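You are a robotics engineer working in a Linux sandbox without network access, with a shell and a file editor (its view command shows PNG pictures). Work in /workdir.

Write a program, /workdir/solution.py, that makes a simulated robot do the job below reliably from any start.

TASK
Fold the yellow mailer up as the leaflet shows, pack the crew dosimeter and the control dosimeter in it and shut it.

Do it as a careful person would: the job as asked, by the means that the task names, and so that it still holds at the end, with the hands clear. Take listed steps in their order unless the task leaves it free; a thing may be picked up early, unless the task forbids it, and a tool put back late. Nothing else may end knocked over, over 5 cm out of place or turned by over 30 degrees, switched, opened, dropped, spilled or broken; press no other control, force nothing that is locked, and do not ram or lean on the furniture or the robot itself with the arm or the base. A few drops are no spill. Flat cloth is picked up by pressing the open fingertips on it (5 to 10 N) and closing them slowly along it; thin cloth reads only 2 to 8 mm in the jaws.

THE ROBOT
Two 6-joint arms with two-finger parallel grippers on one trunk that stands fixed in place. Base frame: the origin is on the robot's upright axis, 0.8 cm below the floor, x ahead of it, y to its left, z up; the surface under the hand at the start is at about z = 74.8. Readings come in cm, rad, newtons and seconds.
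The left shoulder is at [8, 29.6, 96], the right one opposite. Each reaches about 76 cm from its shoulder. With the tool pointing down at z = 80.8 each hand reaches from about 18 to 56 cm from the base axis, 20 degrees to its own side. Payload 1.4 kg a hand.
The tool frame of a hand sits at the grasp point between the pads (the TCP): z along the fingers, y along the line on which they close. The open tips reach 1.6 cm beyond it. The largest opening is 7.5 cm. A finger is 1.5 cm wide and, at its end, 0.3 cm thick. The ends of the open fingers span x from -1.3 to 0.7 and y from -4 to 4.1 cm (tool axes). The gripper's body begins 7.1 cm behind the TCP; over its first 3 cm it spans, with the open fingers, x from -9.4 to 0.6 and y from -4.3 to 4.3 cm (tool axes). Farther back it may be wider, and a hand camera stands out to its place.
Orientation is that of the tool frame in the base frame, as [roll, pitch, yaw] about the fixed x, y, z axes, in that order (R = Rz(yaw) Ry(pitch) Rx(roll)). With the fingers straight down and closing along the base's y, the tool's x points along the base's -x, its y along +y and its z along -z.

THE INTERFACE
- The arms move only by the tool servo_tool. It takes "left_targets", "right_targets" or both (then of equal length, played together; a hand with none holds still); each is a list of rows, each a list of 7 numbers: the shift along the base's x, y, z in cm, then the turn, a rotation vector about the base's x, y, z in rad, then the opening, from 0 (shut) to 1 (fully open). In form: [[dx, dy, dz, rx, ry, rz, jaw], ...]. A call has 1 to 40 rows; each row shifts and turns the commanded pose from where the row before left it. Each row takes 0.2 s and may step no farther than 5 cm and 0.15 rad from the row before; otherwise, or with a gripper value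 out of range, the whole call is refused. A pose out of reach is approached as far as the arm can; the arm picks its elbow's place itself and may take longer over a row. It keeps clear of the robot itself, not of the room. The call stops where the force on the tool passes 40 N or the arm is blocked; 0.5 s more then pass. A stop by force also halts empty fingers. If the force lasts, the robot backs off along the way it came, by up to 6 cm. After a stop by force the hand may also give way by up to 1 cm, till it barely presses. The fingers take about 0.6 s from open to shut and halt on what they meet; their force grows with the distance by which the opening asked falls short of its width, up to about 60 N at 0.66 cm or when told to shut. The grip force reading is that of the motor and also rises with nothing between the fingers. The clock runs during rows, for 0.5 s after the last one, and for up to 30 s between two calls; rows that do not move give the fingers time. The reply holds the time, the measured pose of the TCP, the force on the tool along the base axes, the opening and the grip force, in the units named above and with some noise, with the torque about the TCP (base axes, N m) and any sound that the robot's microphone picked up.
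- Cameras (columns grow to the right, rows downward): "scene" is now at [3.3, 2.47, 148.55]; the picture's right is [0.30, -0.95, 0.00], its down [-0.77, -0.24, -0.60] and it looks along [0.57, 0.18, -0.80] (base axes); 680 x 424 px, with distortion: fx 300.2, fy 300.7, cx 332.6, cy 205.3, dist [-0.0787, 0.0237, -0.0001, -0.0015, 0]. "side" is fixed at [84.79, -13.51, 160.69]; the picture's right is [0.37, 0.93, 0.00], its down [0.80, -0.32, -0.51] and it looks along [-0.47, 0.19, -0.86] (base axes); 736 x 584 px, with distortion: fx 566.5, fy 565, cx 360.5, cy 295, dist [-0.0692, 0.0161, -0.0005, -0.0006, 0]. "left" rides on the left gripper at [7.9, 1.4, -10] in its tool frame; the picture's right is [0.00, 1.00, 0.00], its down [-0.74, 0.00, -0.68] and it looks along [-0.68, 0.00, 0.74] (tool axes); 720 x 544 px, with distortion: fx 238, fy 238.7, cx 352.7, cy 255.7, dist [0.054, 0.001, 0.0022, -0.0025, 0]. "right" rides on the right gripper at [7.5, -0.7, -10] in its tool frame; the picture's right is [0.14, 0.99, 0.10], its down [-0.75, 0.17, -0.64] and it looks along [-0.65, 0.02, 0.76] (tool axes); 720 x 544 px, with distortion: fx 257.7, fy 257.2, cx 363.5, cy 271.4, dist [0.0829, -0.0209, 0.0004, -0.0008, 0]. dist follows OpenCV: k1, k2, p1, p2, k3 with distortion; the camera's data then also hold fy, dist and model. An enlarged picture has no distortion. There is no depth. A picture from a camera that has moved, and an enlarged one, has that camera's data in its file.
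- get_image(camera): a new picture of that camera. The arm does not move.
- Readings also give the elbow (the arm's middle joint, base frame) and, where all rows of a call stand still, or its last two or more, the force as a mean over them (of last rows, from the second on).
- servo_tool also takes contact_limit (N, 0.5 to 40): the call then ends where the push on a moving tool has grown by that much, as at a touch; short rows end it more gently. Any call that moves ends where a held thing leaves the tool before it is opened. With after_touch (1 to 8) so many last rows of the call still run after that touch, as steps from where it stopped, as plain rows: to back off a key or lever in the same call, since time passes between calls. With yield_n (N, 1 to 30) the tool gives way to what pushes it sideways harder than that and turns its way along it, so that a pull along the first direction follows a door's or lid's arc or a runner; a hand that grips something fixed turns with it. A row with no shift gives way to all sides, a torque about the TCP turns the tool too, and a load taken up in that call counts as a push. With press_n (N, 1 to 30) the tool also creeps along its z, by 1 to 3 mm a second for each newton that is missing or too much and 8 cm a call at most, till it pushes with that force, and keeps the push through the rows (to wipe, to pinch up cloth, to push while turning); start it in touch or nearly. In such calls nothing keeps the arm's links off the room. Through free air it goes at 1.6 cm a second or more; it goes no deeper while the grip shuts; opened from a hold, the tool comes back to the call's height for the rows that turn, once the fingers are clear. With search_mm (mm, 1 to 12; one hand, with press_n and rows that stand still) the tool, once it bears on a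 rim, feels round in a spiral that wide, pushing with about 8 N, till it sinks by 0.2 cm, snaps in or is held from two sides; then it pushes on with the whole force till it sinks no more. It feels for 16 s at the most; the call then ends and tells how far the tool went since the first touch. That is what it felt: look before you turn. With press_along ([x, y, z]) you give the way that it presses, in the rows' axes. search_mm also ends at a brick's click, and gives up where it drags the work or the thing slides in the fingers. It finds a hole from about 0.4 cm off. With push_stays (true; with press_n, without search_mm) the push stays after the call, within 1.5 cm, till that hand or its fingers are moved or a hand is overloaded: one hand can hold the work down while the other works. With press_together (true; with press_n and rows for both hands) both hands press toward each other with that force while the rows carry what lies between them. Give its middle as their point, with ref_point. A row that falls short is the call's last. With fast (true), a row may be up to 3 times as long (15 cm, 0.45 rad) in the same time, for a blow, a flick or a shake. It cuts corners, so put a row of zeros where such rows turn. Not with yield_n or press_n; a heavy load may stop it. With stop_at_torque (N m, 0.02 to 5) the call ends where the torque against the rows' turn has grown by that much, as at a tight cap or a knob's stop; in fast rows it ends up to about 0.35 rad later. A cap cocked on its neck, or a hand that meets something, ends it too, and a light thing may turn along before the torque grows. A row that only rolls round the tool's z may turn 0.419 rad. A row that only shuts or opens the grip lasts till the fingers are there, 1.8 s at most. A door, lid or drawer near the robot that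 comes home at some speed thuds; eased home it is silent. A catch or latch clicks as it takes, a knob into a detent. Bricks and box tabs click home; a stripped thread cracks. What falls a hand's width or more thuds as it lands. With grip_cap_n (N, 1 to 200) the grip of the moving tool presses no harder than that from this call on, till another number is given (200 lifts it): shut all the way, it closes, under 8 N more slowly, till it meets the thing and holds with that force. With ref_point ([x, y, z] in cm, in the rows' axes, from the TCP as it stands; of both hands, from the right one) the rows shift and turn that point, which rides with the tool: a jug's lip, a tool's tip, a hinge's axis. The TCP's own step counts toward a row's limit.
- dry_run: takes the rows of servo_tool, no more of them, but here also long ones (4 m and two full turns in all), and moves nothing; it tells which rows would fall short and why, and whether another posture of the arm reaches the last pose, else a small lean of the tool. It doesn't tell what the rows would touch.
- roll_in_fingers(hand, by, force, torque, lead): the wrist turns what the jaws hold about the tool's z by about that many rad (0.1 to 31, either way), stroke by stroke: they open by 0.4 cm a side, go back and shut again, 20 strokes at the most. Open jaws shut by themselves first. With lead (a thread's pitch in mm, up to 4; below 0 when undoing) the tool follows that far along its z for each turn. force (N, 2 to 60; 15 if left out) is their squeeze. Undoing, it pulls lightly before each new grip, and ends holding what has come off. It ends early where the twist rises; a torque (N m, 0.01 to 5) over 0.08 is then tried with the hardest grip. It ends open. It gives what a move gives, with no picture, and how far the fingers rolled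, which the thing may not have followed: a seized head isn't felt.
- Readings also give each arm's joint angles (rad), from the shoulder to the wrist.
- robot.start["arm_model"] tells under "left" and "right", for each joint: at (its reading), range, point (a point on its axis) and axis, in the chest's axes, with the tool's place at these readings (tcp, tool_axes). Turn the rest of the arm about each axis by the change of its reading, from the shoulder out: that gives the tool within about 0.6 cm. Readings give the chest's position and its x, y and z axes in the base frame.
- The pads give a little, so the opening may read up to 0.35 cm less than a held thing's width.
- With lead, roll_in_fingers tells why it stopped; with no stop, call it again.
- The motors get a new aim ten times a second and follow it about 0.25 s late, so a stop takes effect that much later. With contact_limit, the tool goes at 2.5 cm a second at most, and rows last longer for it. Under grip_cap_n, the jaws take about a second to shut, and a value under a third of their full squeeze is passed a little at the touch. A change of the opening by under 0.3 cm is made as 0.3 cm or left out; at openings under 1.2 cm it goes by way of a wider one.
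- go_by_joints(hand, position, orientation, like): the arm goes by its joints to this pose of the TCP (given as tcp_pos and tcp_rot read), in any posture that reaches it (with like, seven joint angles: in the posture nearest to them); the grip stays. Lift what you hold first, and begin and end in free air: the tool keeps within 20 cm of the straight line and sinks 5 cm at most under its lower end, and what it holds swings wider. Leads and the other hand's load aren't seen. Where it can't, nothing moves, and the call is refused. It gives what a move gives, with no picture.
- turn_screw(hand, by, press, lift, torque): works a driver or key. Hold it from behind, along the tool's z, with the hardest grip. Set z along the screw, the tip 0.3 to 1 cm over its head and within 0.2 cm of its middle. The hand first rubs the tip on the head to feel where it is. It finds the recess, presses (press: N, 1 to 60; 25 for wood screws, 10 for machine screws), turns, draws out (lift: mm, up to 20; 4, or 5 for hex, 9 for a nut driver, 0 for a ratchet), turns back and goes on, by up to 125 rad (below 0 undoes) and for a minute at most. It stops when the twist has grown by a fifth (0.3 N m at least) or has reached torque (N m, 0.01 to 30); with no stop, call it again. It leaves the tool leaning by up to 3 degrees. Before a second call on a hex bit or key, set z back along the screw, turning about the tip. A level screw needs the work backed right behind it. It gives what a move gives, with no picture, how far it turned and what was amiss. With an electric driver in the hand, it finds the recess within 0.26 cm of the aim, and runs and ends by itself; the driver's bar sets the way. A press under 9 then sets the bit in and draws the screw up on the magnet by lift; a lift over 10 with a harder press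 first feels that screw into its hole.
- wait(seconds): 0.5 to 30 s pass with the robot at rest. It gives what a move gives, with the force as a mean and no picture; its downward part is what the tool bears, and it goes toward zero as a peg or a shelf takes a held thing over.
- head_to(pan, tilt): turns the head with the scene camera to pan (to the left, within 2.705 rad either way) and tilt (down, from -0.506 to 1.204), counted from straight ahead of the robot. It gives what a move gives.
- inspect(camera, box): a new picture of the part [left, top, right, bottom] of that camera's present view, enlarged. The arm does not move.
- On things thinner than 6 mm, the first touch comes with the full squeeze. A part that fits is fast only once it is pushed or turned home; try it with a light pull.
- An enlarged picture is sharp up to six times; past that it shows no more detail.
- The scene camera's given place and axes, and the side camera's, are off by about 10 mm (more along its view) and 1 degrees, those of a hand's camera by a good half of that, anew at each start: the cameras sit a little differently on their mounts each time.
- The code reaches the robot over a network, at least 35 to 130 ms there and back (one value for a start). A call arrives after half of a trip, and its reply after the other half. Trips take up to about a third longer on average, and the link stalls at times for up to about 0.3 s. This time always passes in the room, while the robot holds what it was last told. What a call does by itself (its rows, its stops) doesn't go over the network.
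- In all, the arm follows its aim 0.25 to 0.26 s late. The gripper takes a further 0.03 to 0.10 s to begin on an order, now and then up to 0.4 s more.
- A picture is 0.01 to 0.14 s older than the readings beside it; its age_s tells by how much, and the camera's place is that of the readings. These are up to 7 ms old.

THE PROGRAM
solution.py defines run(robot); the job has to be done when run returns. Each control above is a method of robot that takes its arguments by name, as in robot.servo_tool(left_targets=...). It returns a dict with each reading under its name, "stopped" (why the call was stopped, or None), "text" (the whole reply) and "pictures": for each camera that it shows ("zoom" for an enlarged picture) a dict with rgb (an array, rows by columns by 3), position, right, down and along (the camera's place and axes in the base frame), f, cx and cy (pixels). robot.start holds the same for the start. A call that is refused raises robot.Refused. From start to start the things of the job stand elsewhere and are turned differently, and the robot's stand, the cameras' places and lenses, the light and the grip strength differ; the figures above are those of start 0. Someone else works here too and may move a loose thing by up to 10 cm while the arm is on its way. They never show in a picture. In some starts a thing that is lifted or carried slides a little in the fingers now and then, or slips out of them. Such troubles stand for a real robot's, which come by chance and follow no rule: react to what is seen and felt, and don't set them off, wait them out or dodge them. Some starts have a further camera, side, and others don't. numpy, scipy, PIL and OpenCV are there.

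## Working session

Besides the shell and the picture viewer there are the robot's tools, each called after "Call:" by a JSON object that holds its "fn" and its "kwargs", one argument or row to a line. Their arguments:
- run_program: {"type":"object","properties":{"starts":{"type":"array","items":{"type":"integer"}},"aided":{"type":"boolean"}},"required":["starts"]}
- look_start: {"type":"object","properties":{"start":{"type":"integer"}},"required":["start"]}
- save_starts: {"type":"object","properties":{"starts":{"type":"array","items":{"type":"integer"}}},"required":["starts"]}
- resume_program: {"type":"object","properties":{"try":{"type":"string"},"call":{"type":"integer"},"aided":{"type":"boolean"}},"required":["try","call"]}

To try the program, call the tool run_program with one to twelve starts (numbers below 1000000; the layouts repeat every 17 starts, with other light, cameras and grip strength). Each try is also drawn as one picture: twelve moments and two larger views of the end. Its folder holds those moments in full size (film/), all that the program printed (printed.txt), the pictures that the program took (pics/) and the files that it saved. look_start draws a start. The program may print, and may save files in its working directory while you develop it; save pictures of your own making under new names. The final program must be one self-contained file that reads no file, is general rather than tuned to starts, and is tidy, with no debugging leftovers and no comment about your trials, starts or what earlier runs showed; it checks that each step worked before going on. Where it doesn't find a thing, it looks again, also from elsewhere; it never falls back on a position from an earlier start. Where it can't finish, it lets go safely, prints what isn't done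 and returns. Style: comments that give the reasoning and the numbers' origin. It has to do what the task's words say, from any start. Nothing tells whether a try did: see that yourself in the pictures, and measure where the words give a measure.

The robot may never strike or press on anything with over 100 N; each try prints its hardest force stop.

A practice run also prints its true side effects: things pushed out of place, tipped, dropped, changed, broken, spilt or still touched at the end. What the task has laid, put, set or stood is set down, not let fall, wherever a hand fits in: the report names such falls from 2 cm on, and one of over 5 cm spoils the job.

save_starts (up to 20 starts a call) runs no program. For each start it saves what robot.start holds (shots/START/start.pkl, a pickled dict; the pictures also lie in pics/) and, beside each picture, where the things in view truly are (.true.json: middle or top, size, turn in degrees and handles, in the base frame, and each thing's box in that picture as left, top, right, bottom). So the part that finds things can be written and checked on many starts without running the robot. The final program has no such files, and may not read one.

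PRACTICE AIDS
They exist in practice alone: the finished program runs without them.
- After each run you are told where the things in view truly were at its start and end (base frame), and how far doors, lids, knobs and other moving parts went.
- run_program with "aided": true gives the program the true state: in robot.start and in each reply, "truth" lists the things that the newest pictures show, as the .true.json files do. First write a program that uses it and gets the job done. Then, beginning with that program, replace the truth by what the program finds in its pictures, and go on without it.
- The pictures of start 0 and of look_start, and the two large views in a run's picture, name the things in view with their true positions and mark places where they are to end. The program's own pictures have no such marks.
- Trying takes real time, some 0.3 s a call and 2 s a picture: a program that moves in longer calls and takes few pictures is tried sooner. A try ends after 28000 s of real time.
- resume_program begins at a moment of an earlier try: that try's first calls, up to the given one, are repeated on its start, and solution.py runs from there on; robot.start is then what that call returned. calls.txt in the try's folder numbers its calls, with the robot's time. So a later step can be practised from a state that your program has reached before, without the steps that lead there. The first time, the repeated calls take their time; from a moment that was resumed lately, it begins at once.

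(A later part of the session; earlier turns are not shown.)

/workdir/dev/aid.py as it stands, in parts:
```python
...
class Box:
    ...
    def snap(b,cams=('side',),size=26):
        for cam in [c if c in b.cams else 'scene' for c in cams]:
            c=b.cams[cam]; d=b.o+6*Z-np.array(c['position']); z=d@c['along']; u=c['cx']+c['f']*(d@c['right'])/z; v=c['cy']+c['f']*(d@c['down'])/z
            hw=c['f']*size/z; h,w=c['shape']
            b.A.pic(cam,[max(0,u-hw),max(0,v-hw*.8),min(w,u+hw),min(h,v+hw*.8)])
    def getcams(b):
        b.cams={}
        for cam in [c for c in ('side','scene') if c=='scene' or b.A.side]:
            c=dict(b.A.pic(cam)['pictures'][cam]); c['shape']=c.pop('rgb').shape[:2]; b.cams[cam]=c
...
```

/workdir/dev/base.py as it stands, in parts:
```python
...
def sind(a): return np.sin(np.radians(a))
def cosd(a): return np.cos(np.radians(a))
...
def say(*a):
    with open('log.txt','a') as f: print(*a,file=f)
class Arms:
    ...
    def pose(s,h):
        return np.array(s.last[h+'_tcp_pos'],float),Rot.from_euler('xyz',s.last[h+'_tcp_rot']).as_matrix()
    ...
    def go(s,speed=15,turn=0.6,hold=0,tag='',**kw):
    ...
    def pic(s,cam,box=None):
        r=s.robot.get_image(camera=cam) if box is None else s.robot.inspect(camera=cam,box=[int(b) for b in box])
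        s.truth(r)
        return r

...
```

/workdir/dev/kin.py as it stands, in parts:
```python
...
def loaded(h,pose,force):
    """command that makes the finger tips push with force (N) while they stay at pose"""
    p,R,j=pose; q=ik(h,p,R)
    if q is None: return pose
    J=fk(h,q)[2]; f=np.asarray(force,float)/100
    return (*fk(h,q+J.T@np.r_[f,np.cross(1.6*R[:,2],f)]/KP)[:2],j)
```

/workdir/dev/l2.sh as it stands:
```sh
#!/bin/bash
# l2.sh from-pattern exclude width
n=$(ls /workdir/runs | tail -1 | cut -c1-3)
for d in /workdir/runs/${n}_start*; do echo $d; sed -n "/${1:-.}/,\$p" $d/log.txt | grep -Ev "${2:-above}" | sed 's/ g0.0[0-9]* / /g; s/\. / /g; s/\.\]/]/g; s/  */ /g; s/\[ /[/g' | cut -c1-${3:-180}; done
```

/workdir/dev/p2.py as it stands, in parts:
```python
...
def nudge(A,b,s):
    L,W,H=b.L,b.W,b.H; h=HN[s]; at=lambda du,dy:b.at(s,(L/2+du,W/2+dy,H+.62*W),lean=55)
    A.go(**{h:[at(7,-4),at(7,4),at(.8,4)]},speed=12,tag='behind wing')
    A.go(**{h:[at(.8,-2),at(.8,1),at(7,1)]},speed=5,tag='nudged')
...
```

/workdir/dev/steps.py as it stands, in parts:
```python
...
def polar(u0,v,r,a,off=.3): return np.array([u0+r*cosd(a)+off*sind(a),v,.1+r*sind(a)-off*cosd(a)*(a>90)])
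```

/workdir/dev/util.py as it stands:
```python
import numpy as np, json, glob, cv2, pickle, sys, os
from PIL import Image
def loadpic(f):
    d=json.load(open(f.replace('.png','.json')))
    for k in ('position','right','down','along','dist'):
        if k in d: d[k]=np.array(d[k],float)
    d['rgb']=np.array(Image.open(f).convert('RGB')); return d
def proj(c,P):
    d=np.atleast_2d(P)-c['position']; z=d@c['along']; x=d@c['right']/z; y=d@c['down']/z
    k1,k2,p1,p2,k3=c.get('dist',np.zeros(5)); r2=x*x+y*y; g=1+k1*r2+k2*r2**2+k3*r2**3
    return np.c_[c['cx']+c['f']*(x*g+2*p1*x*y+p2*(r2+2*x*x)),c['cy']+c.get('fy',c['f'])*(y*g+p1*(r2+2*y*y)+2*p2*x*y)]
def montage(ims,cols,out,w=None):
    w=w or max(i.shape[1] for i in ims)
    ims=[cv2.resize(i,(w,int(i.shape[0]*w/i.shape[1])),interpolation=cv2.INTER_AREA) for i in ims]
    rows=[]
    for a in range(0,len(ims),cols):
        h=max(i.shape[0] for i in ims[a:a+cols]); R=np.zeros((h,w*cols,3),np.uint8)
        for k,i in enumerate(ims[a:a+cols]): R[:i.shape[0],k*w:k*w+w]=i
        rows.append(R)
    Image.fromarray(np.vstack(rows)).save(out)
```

View /tmp/a.png

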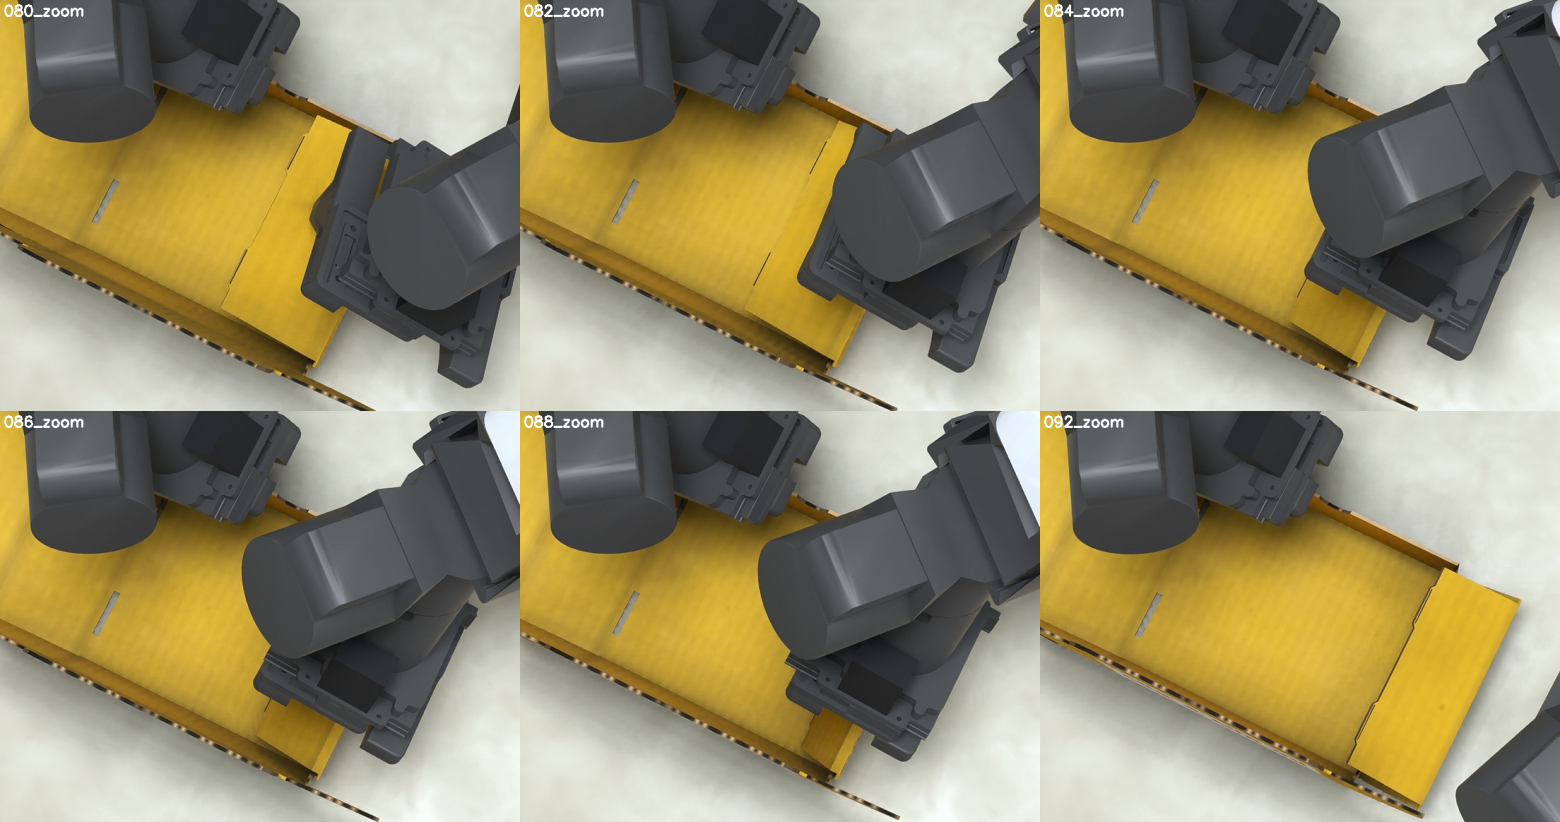

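```bash
cd /workdir/dev; cat > e12.py <<'E'
def main(robot):
    A=Arms(robot); A.pic('scene'); b=Box(A); b.getcams(); s=-1; h='left'
    L,W,H=b.L,b.W,b.H; v=-1
    p=(*A.cmd[h],0); A.pic('left')
    for f in (4,8,12,17):
        A.go(**{h:loaded(h,p,-f*Z)},speed=4,hold=3,grip_cap_n=30,tag=f'press {f}')
    A.pic('left')
    A.go(**{h:p},speed=4,hold=3,tag='back')
    A.go(**{h:[(p[0],p[1],.5)]},speed=4,hold=3,tag='open'); A.pic('left'); b.snap(size=14)
E
./mk.py -r 043_start4:'squeezed' base.py kin.py aid.py steps.py p1.py p2.py e12.py
```

```text
043_start4 call 69 squeezed 171.6 171.6
```

Call:
{"fn": "resume_program", "kwargs": {
  "try": "043_start4",
  "call": 69,
  "aided": true
}}

```text
start 4: the program ran to its end; ended at 184 s after 14 calls; force stops 0; side effects: cm box front is still touched; cm box left inner is still touched; picture: runs/044_start4/film.png
truly, at the start (base frame, cm): yellow mailer middle [34.5, 8.2, 73.1], turned 167.0 degrees; crew dosimeter middle [39.2, 33.5, 74.0], turned 178.0 degrees; yellow mailer inside top [34.4, 7.7, 73.2], turned 167.0 degrees; control dosimeter middle [24.7, -35.6, 74.0], turned 143.0 degrees; yellow mailer lid middle [30.3, -9.6, 73.1], turned to 0.0 degrees (shut 90.0, open 0.0); yellow mailer left lid wing middle [39.1, -12.0, 73.1], turned to 0.0 degrees (shut 90.0, open 0.0); yellow mailer back wall middle [32.4, -0.8, 73.1], turned to -0.0 degrees (shut 90.0, open 0.0); yellow mailer tuck flap middle [28.3, -18.1, 73.1], turned to -0.0 degrees (shut 90.0, open 0.0); yellow mailer right lid wing middle [21.3, -7.8, 73.1], turned to 0.0 degrees (shut 90.0, open 0.0); yellow mailer left back ear middle [42.5, -3.0, 73.1], turned to 0.0 degrees (shut 90.0, open 0.0); yellow mailer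 right back ear middle [22.3, 1.8, 73.1], turned to 0.0 degrees (shut 90.0, open 0.0); yellow mailer left outer wall middle [44.8, 5.7, 73.1], turned to 0.0 degrees (shut 90.0, open 0.0); yellow mailer left wall top middle [47.8, 5.0, 73.1], turned to 0.0 degrees (shut 90.0, open 0.0); yellow mailer right outer wall middle [24.1, 10.6, 73.1], turned to -0.0 degrees (shut 90.0, open 0.0); yellow mailer left inner wall middle [50.8, 4.3, 73.1], turned to 0.0 degrees (shut 90.0, open 0.0); yellow mailer right wall top middle [21.1, 11.3, 73.1], turned to -0.0 degrees (shut 90.0, open 0.0)
truly, at the end (base frame, cm): yellow mailer middle [39.8, -0.3, 73.1], turned -89.0 degrees; crew dosimeter middle [39.2, 33.5, 74.0], turned 178.0 degrees; yellow mailer inside top [40.2, -0.3, 73.3], turned -89.0 degrees; control dosimeter middle [24.7, -35.6, 74.0], turned 143.0 degrees; yellow mailer left outer wall middle [39.7, 7.6, 76.0], turned to 88.6 degrees (shut 90.0, open 0.0); yellow mailer left inner wall middle [39.7, 6.0, 76.5], turned to 93.9 degrees (shut 90.0, open 0.0); yellow mailer left wall top middle [39.7, 7.4, 78.9], turned to 63.0 degrees (shut 90.0, open 0.0); yellow mailer left front ear middle [36.1, 7.2, 75.9], turned to 89.5 degrees (shut 90.0, open 0.0); yellow mailer left back ear middle [43.6, 7.3, 76.1], turned to 89.4 degrees (shut 90.0, open 0.0); yellow mailer right front ear middle [33.5, -10.7, 75.8], turned to 0.4 degrees (shut 90.0, open 0.0); yellow mailer front wall middle [33.4, -0.4, 76.0], turned to 88.2 degrees (shut 90.0, open 0.0); yellow mailer right outer wall middle [39.9, -11.0, 73.2], turned to 0.6 degrees (shut 90.0, open 0.0); yellow mailer back wall middle [46.4, -0.3, 76.0], turned to 83.9 degrees (shut 90.0, open 0.0); yellow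 mailer right wall top middle [39.9, -14.0, 73.2], turned to 0.0 degrees (shut 90.0, open 0.0); yellow mailer left lid wing middle [46.3, 8.9, 85.3], turned to 2.3 degrees (shut 90.0, open 0.0); yellow mailer lid middle [46.5, -0.3, 85.0], turned to 8.6 degrees (shut 90.0, open 0.0)
truly, parts that move: yellow mailer lid turns from 90 (shut) to 0 (open) degrees: 0 at the start, 0 to 26.2 on the way, 8.6 at the end; yellow mailer left lid wing turns from 90 (shut) to 0 (open) degrees: 0 at the start, -0.3 to 5.7 on the way, 2.3 at the end; yellow mailer back wall turns from 90 (shut) to 0 (open) degrees: -0 at the start, -0 to 146.6 on the way, 83.9 at the end; yellow mailer tuck flap turns from 90 (shut) to 0 (open) degrees: -0 at the start, -8.9 to 10.7 on the way, -0.3 at the end; yellow mailer right lid wing turns from 90 (shut) to 0 (open) degrees: 0 at the start, 0 to 0 on the way, 0 at the end; yellow mailer left back ear turns from 90 (shut) to 0 (open) degrees: 0 at the start, -12.7 to 141.2 on the way, 89.4 at the end; yellow mailer right back ear turns from 90 (shut) to 0 (open) degrees: 0 at the start, -1.5 to 0 on the way, -1.5 at the end; yellow mailer left outer wall turns from 90 (shut) to 0 (open) degrees: 0 at the start, -3.8 to 90.1 on the way, 88.6 at the end
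```

```bash
cd /workdir/dev; ./l2.sh . above 220
```

```text
/workdir/runs/044_start4
173.7 press 4 | l e[1.7 -1.4 1.6] F[0 -2 5] g0.59 :: [39.8, -0.3, 73.2] -89/0 F=88 B=84 lid=9 lfe=90 lbe=90 lO=90 lT=73 lI=107 lW=2
175.4 press 8 | l e[3.1 -2.2 2.7] F[1 -2 8] g0.59 :: [39.8, -0.3, 73.2] -89/0 F=88 B=84 lid=9 lfe=90 lbe=90 lO=90 lT=73 lI=107 lW=2
177.2 press 12 | l e[4.5 -3.1 3.6] F[0 -2 13] g0.59 :: [39.8, -0.3, 73.1] -89/0 F=88 B=84 lid=9 lfe=90 lbe=90 lO=90 lT=73 lI=107 lW=2
179.2 press 17 | l e[6.1 -4.2 4.6] F[-0 -1 15] g0.59 :: [39.8, -0.3, 73.2] -89/0 F=88 B=84 lid=9 lfe=90 lbe=90 lO=90 lT=74 lI=107 lW=2
182.6 back | l e[0.5 -0.4 0.5] F[-1 -1 2] g0.59 :: [39.8, -0.3, 73.1] -89/0 F=88 B=84 lid=9 lfe=90 lbe=90 lO=90 lT=74 lI=107 lW=2
184.2 open | l e[0.4 -0.5 0.5] F[-0 -1 0] g3.8 :: [39.8, -0.3, 73.1] -89/0 F=88 B=84 lid=9 lfe=90 lbe=89 lO=89 lT=63 lI=94 lW=2
```

```bash
cd /workdir/dev; cat > e12.py <<'E'
def main(robot):
    A=Arms(robot); A.pic('scene'); b=Box(A); b.getcams(); s=-1; h='left'
    L,W,H=b.L,b.W,b.H; v=-1; R=2*H+.4;N=-s*b.M[:,0]
    at=lambda r,a,l,p=20:b.at(s,polar(L/2,v,r,a),lean=l,pitch=p)
    A.go(**{h:[at(R-2,60,45,26),at(R-1,42,48,23),at(R+2,42,48,23),at(R+2,55,50,10)]},speed=8,tag='O back')
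    nudge(A,b,s)
    A.go(**{h:[b.at(s,(L/2+9,W/2-4,H+.62*W),lean=55),at(R+3,45,48,20),at(R+2,25,48,20),at(R-2,25,48,20)]},speed=10,tag='O under')
    A.go(**{h:[at(R-2,a,l,p) for a,l,p in ((40,48,23),(60,45,26),(78,42,30),(92,40,32))]},speed=8,tag='O 90')
    r=H-1.8
    def over(a,l,gap=0,f=2):
        t=np.array([L/2-.3-r*sind(a)+.3*cosd(a),v,H+.2+r*cosd(a)+.15*sind(a)])
        return loaded(h,b.at(s,t,lean=l,pitch=32,gap=gap,finger=1),f*(cosd(a)*N-sind(a)*Z))
    A.go(**{h:[over(a,l,gap) for a,l,gap in ((10,35,4),(30,30,5.5),(55,25,5.8),(80,22,5.6))]},speed=5,tag='I 80')
    for a,l in ((100,15),(120,8),(140,4),(160,2)):
        A.go(**{h:over(a,l,(r*sind(a)+.8)/cosd(l),2*(a<130))},speed=4,hold=1,tag=f'I {a}')
    A.go(**{h:b.at(s,(L/2-.3,v,H+.2-r),pitch=32)},speed=4,hold=3,grip_cap_n=30,tag='squeezed')
    A.go(**{h:[b.at(s,(L/2-.3,v,z),pitch=32,gap=4) for z in (H-r,H+3)]+[b.at(s,(L/2+10,v,H+4),pitch=20)]},speed=8,tag='side done'); b.snap(size=14)
E
./mk.py -r 043_start4:'O 90' base.py kin.py aid.py steps.py p1.py p2.py e12.py
```

```text
043_start4 call 58 O 90 162.5 162.5
```

Call:
{"fn": "resume_program", "kwargs": {
  "try": "043_start4",
  "call": 58,
  "aided": true
}}

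```text
start 4: the program ran to its end; ended at 189 s after 17 calls; force stops 0; side effects: cm box front is still touched; picture: runs/045_start4/film.png
truly, at the start (base frame, cm): yellow mailer middle [34.5, 8.2, 73.1], turned 167.0 degrees; crew dosimeter middle [39.2, 33.5, 74.0], turned 178.0 degrees; yellow mailer inside top [34.4, 7.7, 73.2], turned 167.0 degrees; control dosimeter middle [24.7, -35.6, 74.0], turned 143.0 degrees; yellow mailer lid middle [30.3, -9.6, 73.1], turned to 0.0 degrees (shut 90.0, open 0.0); yellow mailer left lid wing middle [39.1, -12.0, 73.1], turned to 0.0 degrees (shut 90.0, open 0.0); yellow mailer back wall middle [32.4, -0.8, 73.1], turned to -0.0 degrees (shut 90.0, open 0.0); yellow mailer tuck flap middle [28.3, -18.1, 73.1], turned to -0.0 degrees (shut 90.0, open 0.0); yellow mailer right lid wing middle [21.3, -7.8, 73.1], turned to 0.0 degrees (shut 90.0, open 0.0); yellow mailer left back ear middle [42.5, -3.0, 73.1], turned to 0.0 degrees (shut 90.0, open 0.0); yellow mailer right back ear middle [22.3, 1.8, 73.1], turned to 0.0 degrees (shut 90.0, open 0.0); yellow mailer left outer wall middle [44.8, 5.7, 73.1], turned to 0.0 degrees (shut 90.0, open 0.0); yellow mailer left wall top middle [47.8, 5.0, 73.1], turned to 0.0 degrees (shut 90.0, open 0.0); yellow mailer right outer wall middle [24.1, 10.6, 73.1], turned to -0.0 degrees (shut 90.0, open 0.0); yellow mailer left inner wall middle [50.8, 4.3, 73.1], turned to 0.0 degrees (shut 90.0, open 0.0); yellow mailer right wall top middle [21.1, 11.3, 73.1], turned to -0.0 degrees (shut 90.0, open 0.0)
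truly, at the end (base frame, cm): yellow mailer middle [39.9, -0.4, 73.2], turned -90.0 degrees; crew dosimeter middle [39.2, 33.5, 74.0], turned 178.0 degrees; yellow mailer inside top [40.4, -0.4, 73.3], turned -90.0 degrees; control dosimeter middle [24.7, -35.6, 74.0], turned 143.0 degrees; yellow mailer right front ear middle [33.6, -10.8, 75.8], turned to 0.4 degrees (shut 90.0, open 0.0); yellow mailer front wall middle [33.5, -0.5, 76.0], turned to 88.2 degrees (shut 90.0, open 0.0); yellow mailer left wall top middle [39.9, 11.0, 77.7], turned to 53.9 degrees (shut 90.0, open 0.0); yellow mailer right outer wall middle [40.0, -11.1, 73.2], turned to 0.6 degrees (shut 90.0, open 0.0); yellow mailer left inner wall middle [39.9, 8.9, 79.9], turned to 31.9 degrees (shut 90.0, open 0.0); yellow mailer right wall top middle [40.1, -14.2, 73.2], turned to 0.0 degrees (shut 90.0, open 0.0); yellow mailer left outer wall middle [39.9, 9.2, 75.3], turned to 49.9 degrees (shut 90.0, open 0.0); yellow mailer left lid wing middle [46.4, 8.7, 85.3], turned to 0.1 degrees (shut 90.0, open 0.0); yellow mailer left front ear middle [36.2, 7.1, 75.9], turned to 89.5 degrees (shut 90.0, open 0.0); yellow mailer right inner wall middle [40.1, -17.2, 73.2], turned to -0.1 degrees (shut 90.0, open 0.0); yellow mailer right back ear middle [46.6, -10.7, 75.8], turned to -1.5 degrees (shut 90.0, open 0.0); yellow mailer left back ear middle [43.6, 7.4, 76.0], turned to 84.4 degrees (shut 90.0, open 0.0)
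truly, parts that move: yellow mailer lid turns from 90 (shut) to 0 (open) degrees: 0 at the start, 0 to 26.2 on the way, 6 at the end; yellow mailer left lid wing turns from 90 (shut) to 0 (open) degrees: 0 at the start, -0.3 to 5.7 on the way, 0.1 at the end; yellow mailer back wall turns from 90 (shut) to 0 (open) degrees: -0 at the start, -0 to 146.6 on the way, 86.2 at the end; yellow mailer tuck flap turns from 90 (shut) to 0 (open) degrees: -0 at the start, -8.9 to 10.7 on the way, -0.3 at the end; yellow mailer right lid wing turns from 90 (shut) to 0 (open) degrees: 0 at the start, 0 to 0 on the way, 0 at the end; yellow mailer left back ear turns from 90 (shut) to 0 (open) degrees: 0 at the start, -12.7 to 141.2 on the way, 84.4 at the end; yellow mailer right back ear turns from 90 (shut) to 0 (open) degrees: 0 at the start, -1.5 to 0 on the way, -1.5 at the end; yellow mailer left outer wall turns from 90 (shut) to 0 (open) degrees: 0 at the start, -3.8 to 90 on the way, 49.9 at the end
```

```bash
cd /workdir/dev; ./l2.sh . above 220
```

```text
/workdir/runs/045_start4
165.5 O back | l e[-0.1 0 -0.1] F[-1 -0 -0] :: [39.7, -0.4, 73.2] -89/0 F=88 lfe=90 lbe=81 lO=38 lW=2
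167.9 behind wing | l e[-0.1 0 -0.4] F[-2 1 0] :: [39.8, -0.4, 73.2] -89/0 F=88 lid=9 lfe=90 lbe=81 lW=2
171.7 nudged | l e[-0.1 -0.1 0.1] F[-2 -0 -0] :: [39.8, -0.4, 73.2] -89/0 F=88 B=89 lfe=90 lW=2
174.6 O under | l e[0 -0 0.2] F[0 0 1] :: [39.8, -0.4, 73.2] -89/0 F=88 lfe=90 lbe=85 lO=36 lW=2
177.0 O 90 | l e[-0 0.6 -0.5] F[-1 0 -0] :: [40.0, -0.7, 73.2] -90/0 F=88 lid=6 lfe=90 lbe=88 lO=84 lT=4 lI=3
179.7 I 80 | l e[0.6 -0.6 0.9] F[-0 -0 2] g5.51 :: [40.0, -0.6, 73.1] -90/0 F=88 B=82 lid=6 lfe=90 lbe=91 lO=89 lT=69 lI=13
180.8 I 100 | l e[0.6 -0.8 0.9] F[-0 -0 2] g4.82 :: [40.0, -0.6, 73.1] -90/0 F=88 B=83 lid=6 lfe=90 lbe=93 lO=89 lT=77 lI=27
182.0 I 120 | l e[0.6 -0.9 0.8] F[-0 1 1] g4.19 :: [40.0, -0.6, 73.1] -90/0 F=88 B=84 lid=6 lfe=90 lbe=89 lO=88 lT=82 lI=47
183.2 I 140 | l e[0 -0.4 0.4] F[-2 0 1] g3.33 :: [40.0, -0.5, 73.1] -90/0 F=88 B=84 lid=6 lfe=90 lbe=89 lO=88 lT=86 lI=51
184.4 I 160 | l e[0.2 -0.3 0.4] F[-1 1 2] g2.11 :: [40.0, -0.5, 73.1] -90/0 F=88 B=86 lid=6 lfe=90 lbe=90 lO=90 lT=102 lI=55
185.7 squeezed | l e[0.2 -0.6 0.6] F[-1 2 3] g1.49 :: [40.0, -0.5, 73.1] -90/0 F=88 B=86 lfe=90 lbe=90 lO=89 lT=98 lI=66
189.1 side done | l e[-0.1 -0 -0.3] F[0 -0 0] :: [39.9, -0.4, 73.2] -90/0 F=88 lfe=90 lbe=84 lO=50 lT=54 lI=32
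```

```bash
cd /workdir/dev; python3 -c "
import pickle
for r in ('043','045'):
  for h in pickle.load(open(f'../runs/{r}_start4/hist.pkl','rb')):
    if h['tag']=='squeezed': print(h['left_grip_force'],h['left_finger_gap'],h['text'][-200:])
"; cat > e12.py <<'E'
def main(robot):
    A=Arms(robot); A.pic('scene'); b=Box(A); b.getcams(); s=-1; h='left'
    L,W,H=b.L,b.W,b.H; v=-1
    p=(*A.cmd[h],0); A.pic('left')
    A.go(**{h:p},hold=5,tag='same'); say(A.last[h+'_grip_force']); A.pic('right')
    A.go(**{h:p},hold=5,grip_cap_n=200,tag='hard'); say(A.last[h+'_grip_force']); A.pic('right')
    A.go(**{h:loaded(h,p,4*Z)},speed=4,hold=3,tag=f'pull'); A.pic('right')
    A.go(**{h:loaded(h,p,-6*Z)},speed=4,hold=3,tag=f'press')
    A.go(**{h:p},speed=4,hold=3,tag='back')
    A.go(**{h:[(p[0],p[1],.5)]},speed=4,hold=3,tag='open'); A.pic('left'); b.snap(size=14)
E
./mk.py -r 045_start4:'squeezed' base.py kin.py aid.py steps.py p1.py p2.py e12.py; head -3 ../runs/045_start4/calls.txt; tail -3 ../runs/045_start4/calls.txt
```

```text
43.3 0.59  120.1]
left joints allow a turn about the tool's z of: [1.396, -1.396]
chest position: [0.01, 0.03, 96.01]
chest axes: [[1.0, 0.0, 0.0], [0.0, 1.0, 0.0], [0.0, 0.0, 1.0]]
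head pan, tilt: [0.0, 1.051]
26.3 1.49 
left joints allow a turn about the tool's z of: [1.222, -1.396]
chest position: [-0.0, 0.03, 96.01]
chest axes: [[1.0, 0.0, 0.0001], [0.0, 1.0, 0.0], [-0.0001, 0.0, 1.0]]
head pan, tilt: [0.0, 1.051]
045_start4 call 73 squeezed 185.7 185.7
1 0.1 s get_image
2 2.1 s servo_tool
3 3.2 s head_to
73 185.7 s servo_tool
74 189.1 s servo_tool
75 189.2 s inspect
```

Call:
{"fn": "resume_program", "kwargs": {
  "try": "045_start4",
  "call": 73,
  "aided": true
}}

```text
start 4: the program ran to its end; ended at 198 s after 16 calls; force stops 0; side effects: cm box front is still touched; cm box left inner is still touched; picture: runs/046_start4/film.png
truly, at the start (base frame, cm): yellow mailer middle [34.5, 8.2, 73.1], turned 167.0 degrees; crew dosimeter middle [39.2, 33.5, 74.0], turned 178.0 degrees; yellow mailer inside top [34.4, 7.7, 73.2], turned 167.0 degrees; control dosimeter middle [24.7, -35.6, 74.0], turned 143.0 degrees; yellow mailer lid middle [30.3, -9.6, 73.1], turned to 0.0 degrees (shut 90.0, open 0.0); yellow mailer left lid wing middle [39.1, -12.0, 73.1], turned to 0.0 degrees (shut 90.0, open 0.0); yellow mailer back wall middle [32.4, -0.8, 73.1], turned to -0.0 degrees (shut 90.0, open 0.0); yellow mailer tuck flap middle [28.3, -18.1, 73.1], turned to -0.0 degrees (shut 90.0, open 0.0); yellow mailer right lid wing middle [21.3, -7.8, 73.1], turned to 0.0 degrees (shut 90.0, open 0.0); yellow mailer left back ear middle [42.5, -3.0, 73.1], turned to 0.0 degrees (shut 90.0, open 0.0); yellow mailer right back ear middle [22.3, 1.8, 73.1], turned to 0.0 degrees (shut 90.0, open 0.0); yellow mailer left outer wall middle [44.8, 5.7, 73.1], turned to 0.0 degrees (shut 90.0, open 0.0); yellow mailer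 left wall top middle [47.8, 5.0, 73.1], turned to 0.0 degrees (shut 90.0, open 0.0); yellow mailer right outer wall middle [24.1, 10.6, 73.1], turned to -0.0 degrees (shut 90.0, open 0.0); yellow mailer left inner wall middle [50.8, 4.3, 73.1], turned to 0.0 degrees (shut 90.0, open 0.0); yellow mailer right wall top middle [21.1, 11.3, 73.1], turned to -0.0 degrees (shut 90.0, open 0.0)
truly, at the end (base frame, cm): yellow mailer middle [40.0, -0.5, 73.1], turned -90.0 degrees; crew dosimeter middle [39.2, 33.5, 74.0], turned 178.0 degrees; yellow mailer inside top [40.5, -0.5, 73.2], turned -90.0 degrees; control dosimeter middle [24.7, -35.6, 74.0], turned 143.0 degrees; yellow mailer left front ear middle [36.3, 7.1, 75.9], turned to 89.5 degrees (shut 90.0, open 0.0); yellow mailer left outer wall middle [40.0, 7.4, 76.0], turned to 88.6 degrees (shut 90.0, open 0.0); yellow mailer left inner wall middle [40.0, 5.9, 76.4], turned to 85.3 degrees (shut 90.0, open 0.0); yellow mailer left wall top middle [40.0, 7.2, 78.9], turned to 74.5 degrees (shut 90.0, open 0.0); yellow mailer right front ear middle [33.6, -10.9, 75.8], turned to 0.4 degrees (shut 90.0, open 0.0); yellow mailer front wall middle [33.6, -0.5, 76.0], turned to 88.1 degrees (shut 90.0, open 0.0); yellow mailer left back ear middle [43.7, 7.1, 76.0], turned to 89.4 degrees (shut 90.0, open 0.0); yellow mailer right outer wall middle [40.1, -11.2, 73.2], turned to 0.6 degrees (shut 90.0, open 0.0); yellow mailer right wall top middle [40.1, -14.2, 73.2], turned to 0.0 degrees (shut 90.0, open 0.0); yellow mailer back wall middle [46.6, -0.5, 76.0], turned to 86.1 degrees (shut 90.0, open 0.0); yellow mailer left lid wing middle [46.5, 8.6, 85.3], turned to 0.1 degrees (shut 90.0, open 0.0); yellow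 mailer right inner wall middle [40.1, -17.3, 73.2], turned to -0.1 degrees (shut 90.0, open 0.0)
truly, parts that move: yellow mailer lid turns from 90 (shut) to 0 (open) degrees: 0 at the start, 0 to 8.9 on the way, 6 at the end; yellow mailer left lid wing turns from 90 (shut) to 0 (open) degrees: 0 at the start, 0 to 2.5 on the way, 0.1 at the end; yellow mailer back wall turns from 90 (shut) to 0 (open) degrees: -0 at the start, -0 to 89.1 on the way, 86.1 at the end; yellow mailer tuck flap turns from 90 (shut) to 0 (open) degrees: -0 at the start, -0.3 to -0 on the way, -0.3 at the end; yellow mailer right lid wing turns from 90 (shut) to 0 (open) degrees: 0 at the start, 0 to 0 on the way, 0 at the end; yellow mailer left back ear turns from 90 (shut) to 0 (open) degrees: 0 at the start, 0 to 92.8 on the way, 89.4 at the end; yellow mailer right back ear turns from 90 (shut) to 0 (open) degrees: 0 at the start, -1.5 to 0 on the way, -1.5 at the end; yellow mailer left outer wall turns from 90 (shut) to 0 (open) degrees: 0 at the start, 0 to 90 on the way, 88.6 at the end
```

```bash
cd /workdir/dev; ./l2.sh . above 220; ls ../runs/046_start4/pics
```

```text
/workdir/runs/046_start4
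187.9 same | l e[0.2 -0.6 0.6] F[-1 2 3] g1.49 :: [40.0, -0.5, 73.1] -90/0 F=88 B=86 lfe=90 lbe=90 lO=89 lT=98 lI=67
25.2
189.7 hard | l e[0.2 -0.6 0.6] F[-2 4 5] g1.39 :: [40.0, -0.5, 73.1] -90/0 F=88 B=86 lfe=90 lbe=90 lO=90 lT=94 lI=72
57.3
191.6 pull | l e[-1 0.3 -0.6] F[-2 3 2] g1.25 :: [40.0, -0.6, 73.2] -90/0 F=88 B=86 lfe=90 lbe=90 lO=90 lT=86 lI=83
194.2 press | l e[2.2 -1.5 2.3] F[-2 1 10] g0.59 :: [40.0, -0.6, 73.2] -90/0 F=88 B=86 lfe=90 lbe=90 lO=90 lT=72 lI=108
196.2 back | l e[0.2 -0.2 0.7] F[0 0 1] g0.59 :: [40.0, -0.5, 73.2] -90/0 F=88 B=86 lfe=90 lbe=90 lO=90 lT=73 lI=108
198.1 open | l e[0.1 -0.1 0.2] F[-0 -1 1] g3.8 :: [40.0, -0.5, 73.1] -90/0 F=88 B=86 lfe=90 lbe=89 lO=89 lT=74 lI=85
099_side.json
099_side.png
100_scene.json
100_scene.png
101_side.json
101_side.png
102_scene.json
102_scene.png
103_left.json
103_left.png
105_right.json
105_right.png
107_right.json
107_right.png
109_right.json
109_right.png
114_left.json
114_left.png
115_zoom.json
115_zoom.png
```

```bash
cd /workdir/dev; python3 -c "
from util import *
ims=[np.array(Image.open('../runs/046_start4/pics/'+f+'.png').convert('RGB')) for f in ('103_left','105_right','114_left','115_zoom')]
montage(ims,2,'/tmp/a.png',760)"
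```

```text
(no output)
```

View /tmp/a.png

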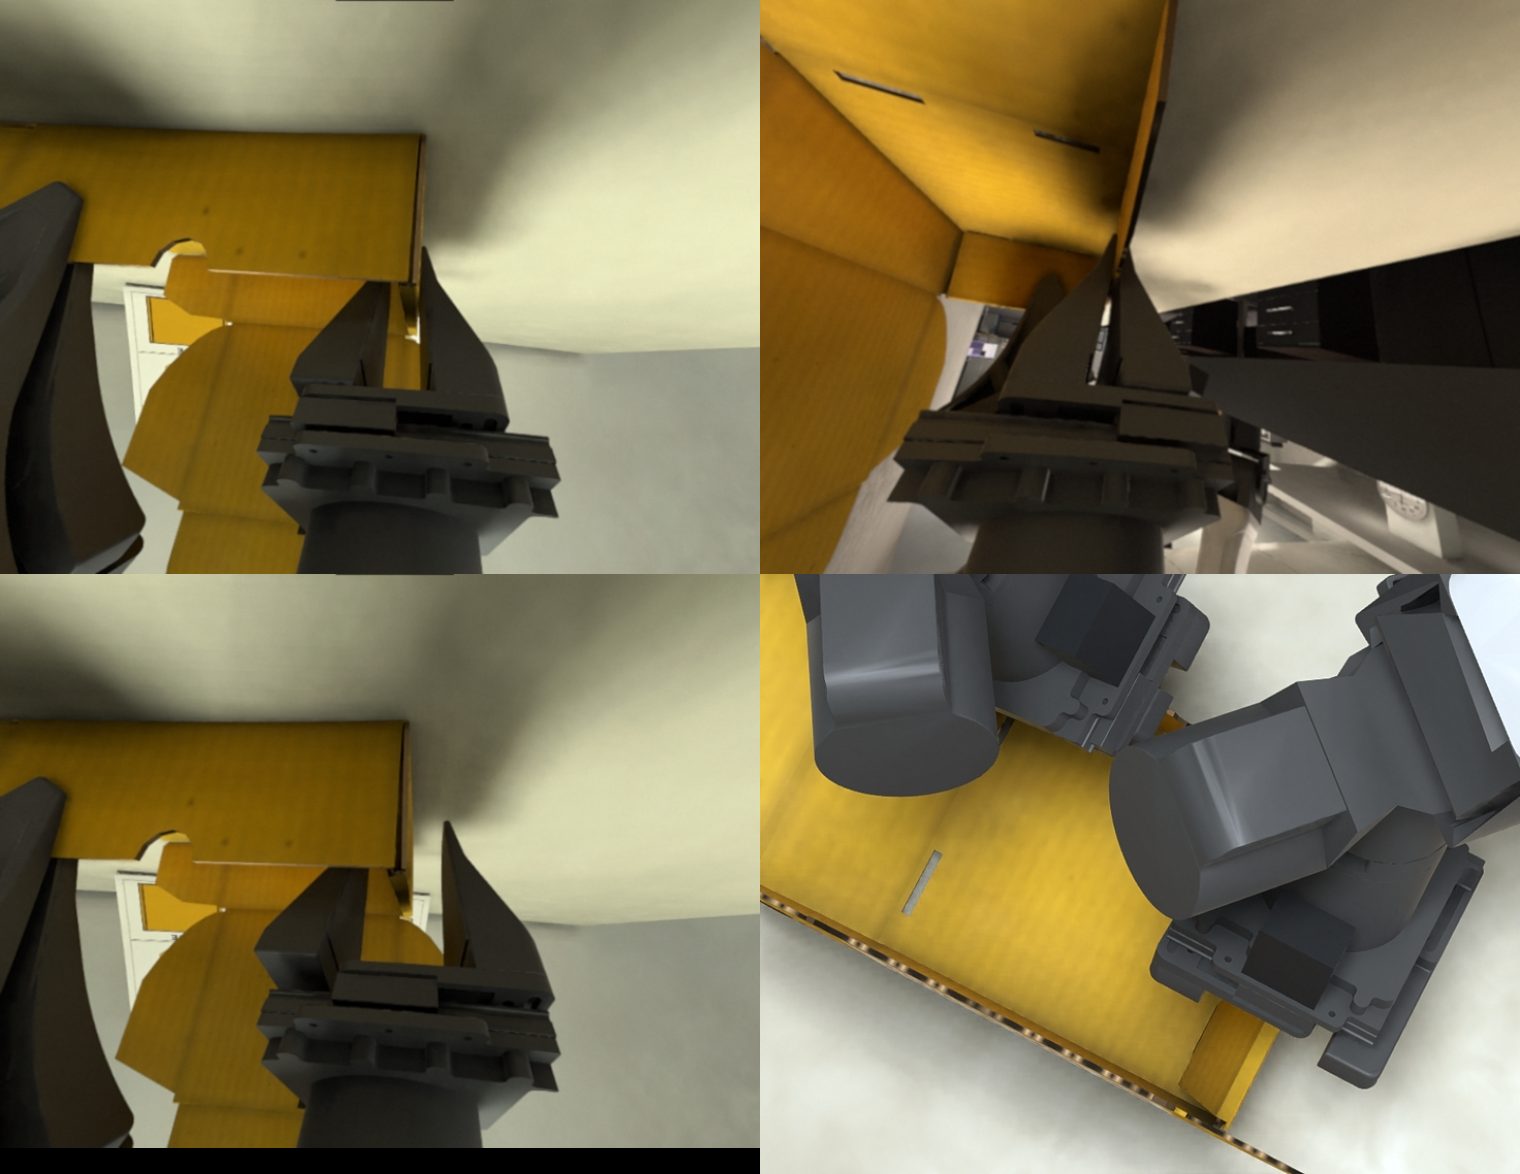

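```bash
cd /workdir/dev
cat > e12.py <<'E'
def main(robot):
    A=Arms(robot); A.pic('scene'); b=Box(A); b.getcams(); s=-1; h='left'
    L,W,H=b.L,b.W,b.H; v=-1
    p=(*A.cmd[h],0)
    for n in (8,4,2):
        A.go(**{h:p},hold=8,grip_cap_n=n,tag=f'cap {n}'); say(A.last[h+'_grip_force'])
    for n,f in ((3,5),(3,8),(5,12),(8,18)):
        A.go(**{h:loaded(h,p,-f*Z)},speed=4,hold=3,grip_cap_n=n,tag=f'press {n} {f}'); say(A.last[h+'_grip_force'],A.pose(h)[0]-p[0])
    A.go(**{h:p},speed=4,hold=3,grip_cap_n=2,tag='back')
    A.go(**{h:[(p[0],p[1],.5)]},speed=4,hold=3,tag='open')
E
./mk.py -r 046_start4:'back' base.py kin.py aid.py steps.py p1.py p2.py e12.py
```

```text
046_start4 call 86 back 196.2 196.2
```

Call:
{"fn": "resume_program", "kwargs": {
  "try": "046_start4",
  "call": 86,
  "aided": true
}}

```text
start 4: the program ran to its end; ended at 216 s after 13 calls; force stops 0; side effects: cm box front is still touched; picture: runs/047_start4/film.png
truly, at the start (base frame, cm): yellow mailer middle [34.5, 8.2, 73.1], turned 167.0 degrees; crew dosimeter middle [39.2, 33.5, 74.0], turned 178.0 degrees; yellow mailer inside top [34.4, 7.7, 73.2], turned 167.0 degrees; control dosimeter middle [24.7, -35.6, 74.0], turned 143.0 degrees; yellow mailer lid middle [30.3, -9.6, 73.1], turned to 0.0 degrees (shut 90.0, open 0.0); yellow mailer left lid wing middle [39.1, -12.0, 73.1], turned to 0.0 degrees (shut 90.0, open 0.0); yellow mailer back wall middle [32.4, -0.8, 73.1], turned to -0.0 degrees (shut 90.0, open 0.0); yellow mailer tuck flap middle [28.3, -18.1, 73.1], turned to -0.0 degrees (shut 90.0, open 0.0); yellow mailer right lid wing middle [21.3, -7.8, 73.1], turned to 0.0 degrees (shut 90.0, open 0.0); yellow mailer left back ear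 middle [42.5, -3.0, 73.1], turned to 0.0 degrees (shut 90.0, open 0.0); yellow mailer right back ear middle [22.3, 1.8, 73.1], turned to 0.0 degrees (shut 90.0, open 0.0); yellow mailer left outer wall middle [44.8, 5.7, 73.1], turned to 0.0 degrees (shut 90.0, open 0.0); yellow mailer left wall top middle [47.8, 5.0, 73.1], turned to 0.0 degrees (shut 90.0, open 0.0); yellow mailer right outer wall middle [24.1, 10.6, 73.1], turned to -0.0 degrees (shut 90.0, open 0.0); yellow mailer left inner wall middle [50.8, 4.3, 73.1], turned to 0.0 degrees (shut 90.0, open 0.0); yellow mailer right wall top middle [21.1, 11.3, 73.1], turned to -0.0 degrees (shut 90.0, open 0.0)
truly, at the end (base frame, cm): yellow mailer middle [39.9, 0.2, 73.3], turned -89.0 degrees; crew dosimeter middle [39.2, 33.5, 74.0], turned 178.0 degrees; yellow mailer inside top [40.3, 0.2, 73.4], turned -89.0 degrees; control dosimeter middle [24.7, -35.6, 74.0], turned 143.0 degrees; yellow mailer left front ear middle [36.0, 7.6, 76.1], turned to 89.6 degrees (shut 90.0, open 0.0); yellow mailer left inner wall middle [39.7, 7.5, 76.3], turned to 92.0 degrees (shut 90.0, open 0.0); yellow mailer left outer wall middle [39.7, 7.9, 76.3], turned to 89.5 degrees (shut 90.0, open 0.0); yellow mailer left wall top middle [39.6, 7.7, 79.1], turned to 88.4 degrees (shut 90.0, open 0.0); yellow mailer right front ear middle [33.7, -10.4, 75.8], turned to 0.4 degrees (shut 90.0, open 0.0); yellow mailer front wall middle [33.4, 0.0, 76.1], turned to 88.7 degrees (shut 90.0, open 0.0); yellow mailer left back ear middle [43.4, 7.8, 76.3], turned to 89.5 degrees (shut 90.0, open 0.0); yellow mailer right outer wall middle [40.1, -10.5, 73.2], turned to 0.9 degrees (shut 90.0, open 0.0); yellow mailer right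 wall top middle [40.1, -13.6, 73.2], turned to 0.0 degrees (shut 90.0, open 0.0); yellow mailer back wall middle [46.3, 0.2, 76.2], turned to 87.1 degrees (shut 90.0, open 0.0); yellow mailer left lid wing middle [45.8, 9.2, 85.7], turned to 0.1 degrees (shut 90.0, open 0.0); yellow mailer right inner wall middle [40.2, -16.6, 73.2], turned to -0.1 degrees (shut 90.0, open 0.0)
truly, parts that move: yellow mailer lid turns from 90 (shut) to 0 (open) degrees: 0 at the start, 0 to 0 on the way, 0 at the end; yellow mailer left lid wing turns from 90 (shut) to 0 (open) degrees: 0 at the start, 0 to 0.1 on the way, 0.1 at the end; yellow mailer back wall turns from 90 (shut) to 0 (open) degrees: -0 at the start, -0 to 87.1 on the way, 87.1 at the end; yellow mailer tuck flap turns from 90 (shut) to 0 (open) degrees: -0 at the start, -0 to -0 on the way, -0 at the end; yellow mailer right lid wing turns from 90 (shut) to 0 (open) degrees: 0 at the start, 0 to 0 on the way, 0 at the end; yellow mailer left back ear turns from 90 (shut) to 0 (open) degrees: 0 at the start, 0 to 89.6 on the way, 89.5 at the end; yellow mailer right back ear turns from 90 (shut) to 0 (open) degrees: 0 at the start, 0 to 0 on the way, 0 at the end; yellow mailer left outer wall turns from 90 (shut) to 0 (open) degrees: 0 at the start, 0 to 90 on the way, 89.5 at the end
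```

```bash
cd /workdir/dev; ./l2.sh . above 220
```

```text
/workdir/runs/047_start4
198.8 cap 8 | l e[0.3 -0.2 0.6] F[-0 0 2] g0.63 :: [40.0, -0.5, 73.1] -90/0 F=88 B=86 lfe=90 lbe=90 lO=90 lT=73 lI=108
8.3
201.2 cap 4 | l e[0.2 -0.2 0.6] F[-0 0 2] g0.63 :: [40.0, -0.5, 73.1] -90/0 F=88 B=86 lfe=90 lbe=90 lO=90 lT=73 lI=107
6.1
203.6 cap 2 | l e[0.2 -0.2 0.6] F[-1 1 2] g0.63 :: [40.0, -0.5, 73.1] -90/0 F=88 B=86 lfe=90 lbe=90 lO=90 lT=73 lI=107
6.4
205.5 press 3 5 | l e[1.9 -1.2 2 ] F[-1 0 5] g0.63 :: [40.0, -0.5, 73.1] -90/0 F=88 B=86 lfe=90 lbe=90 lO=90 lT=82 lI=98
6.4 [0.2 -0.1 0.5]
207.1 press 3 8 | l e[2.9 -1.9 2.5] F[-0 1 5] g0.66 heard: click, click :: [40.0, -0.5, 73.1] -90/0 F=88 B=87 lfe=90 lbe=90 lO=90 lT=88 lI=92
4.5 [0.1 -0.2 0.2]
208.9 press 5 12 | l e[3.9 -2.7 2.7] F[2 -2 6] g0.63 :: [40.0, -0.5, 73.1] -90/0 F=88 B=87 lfe=90 lbe=90 lO=90 lT=88 lI=92
4.7 [-0.3 -0 -0.6]
210.8 press 8 18 | l e[5.2 -3.9 2.9] F[3 -2 6] g0.63 :: [39.9, -0.3, 73.1] -89/0 F=88 B=87 lfe=90 lbe=90 lO=90 lT=88 lI=92
4.9 [-1.1 0.2 -1.6]
214.2 back | l e[-0.8 0.4 -1 ] F[0 0 -1] g0.63 :: [39.9, 0.2, 73.4] -89/1 F=89 B=87 lfe=90 lbe=90 lO=90 lT=88 lI=92
215.8 open | l e[-0.2 0.1 -0.3] F[-0 -0 -0] g3.8 :: [39.9, 0.2, 73.3] -89/1 F=89 B=87 lfe=90 lbe=90 lO=90 lT=88 lI=92
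```

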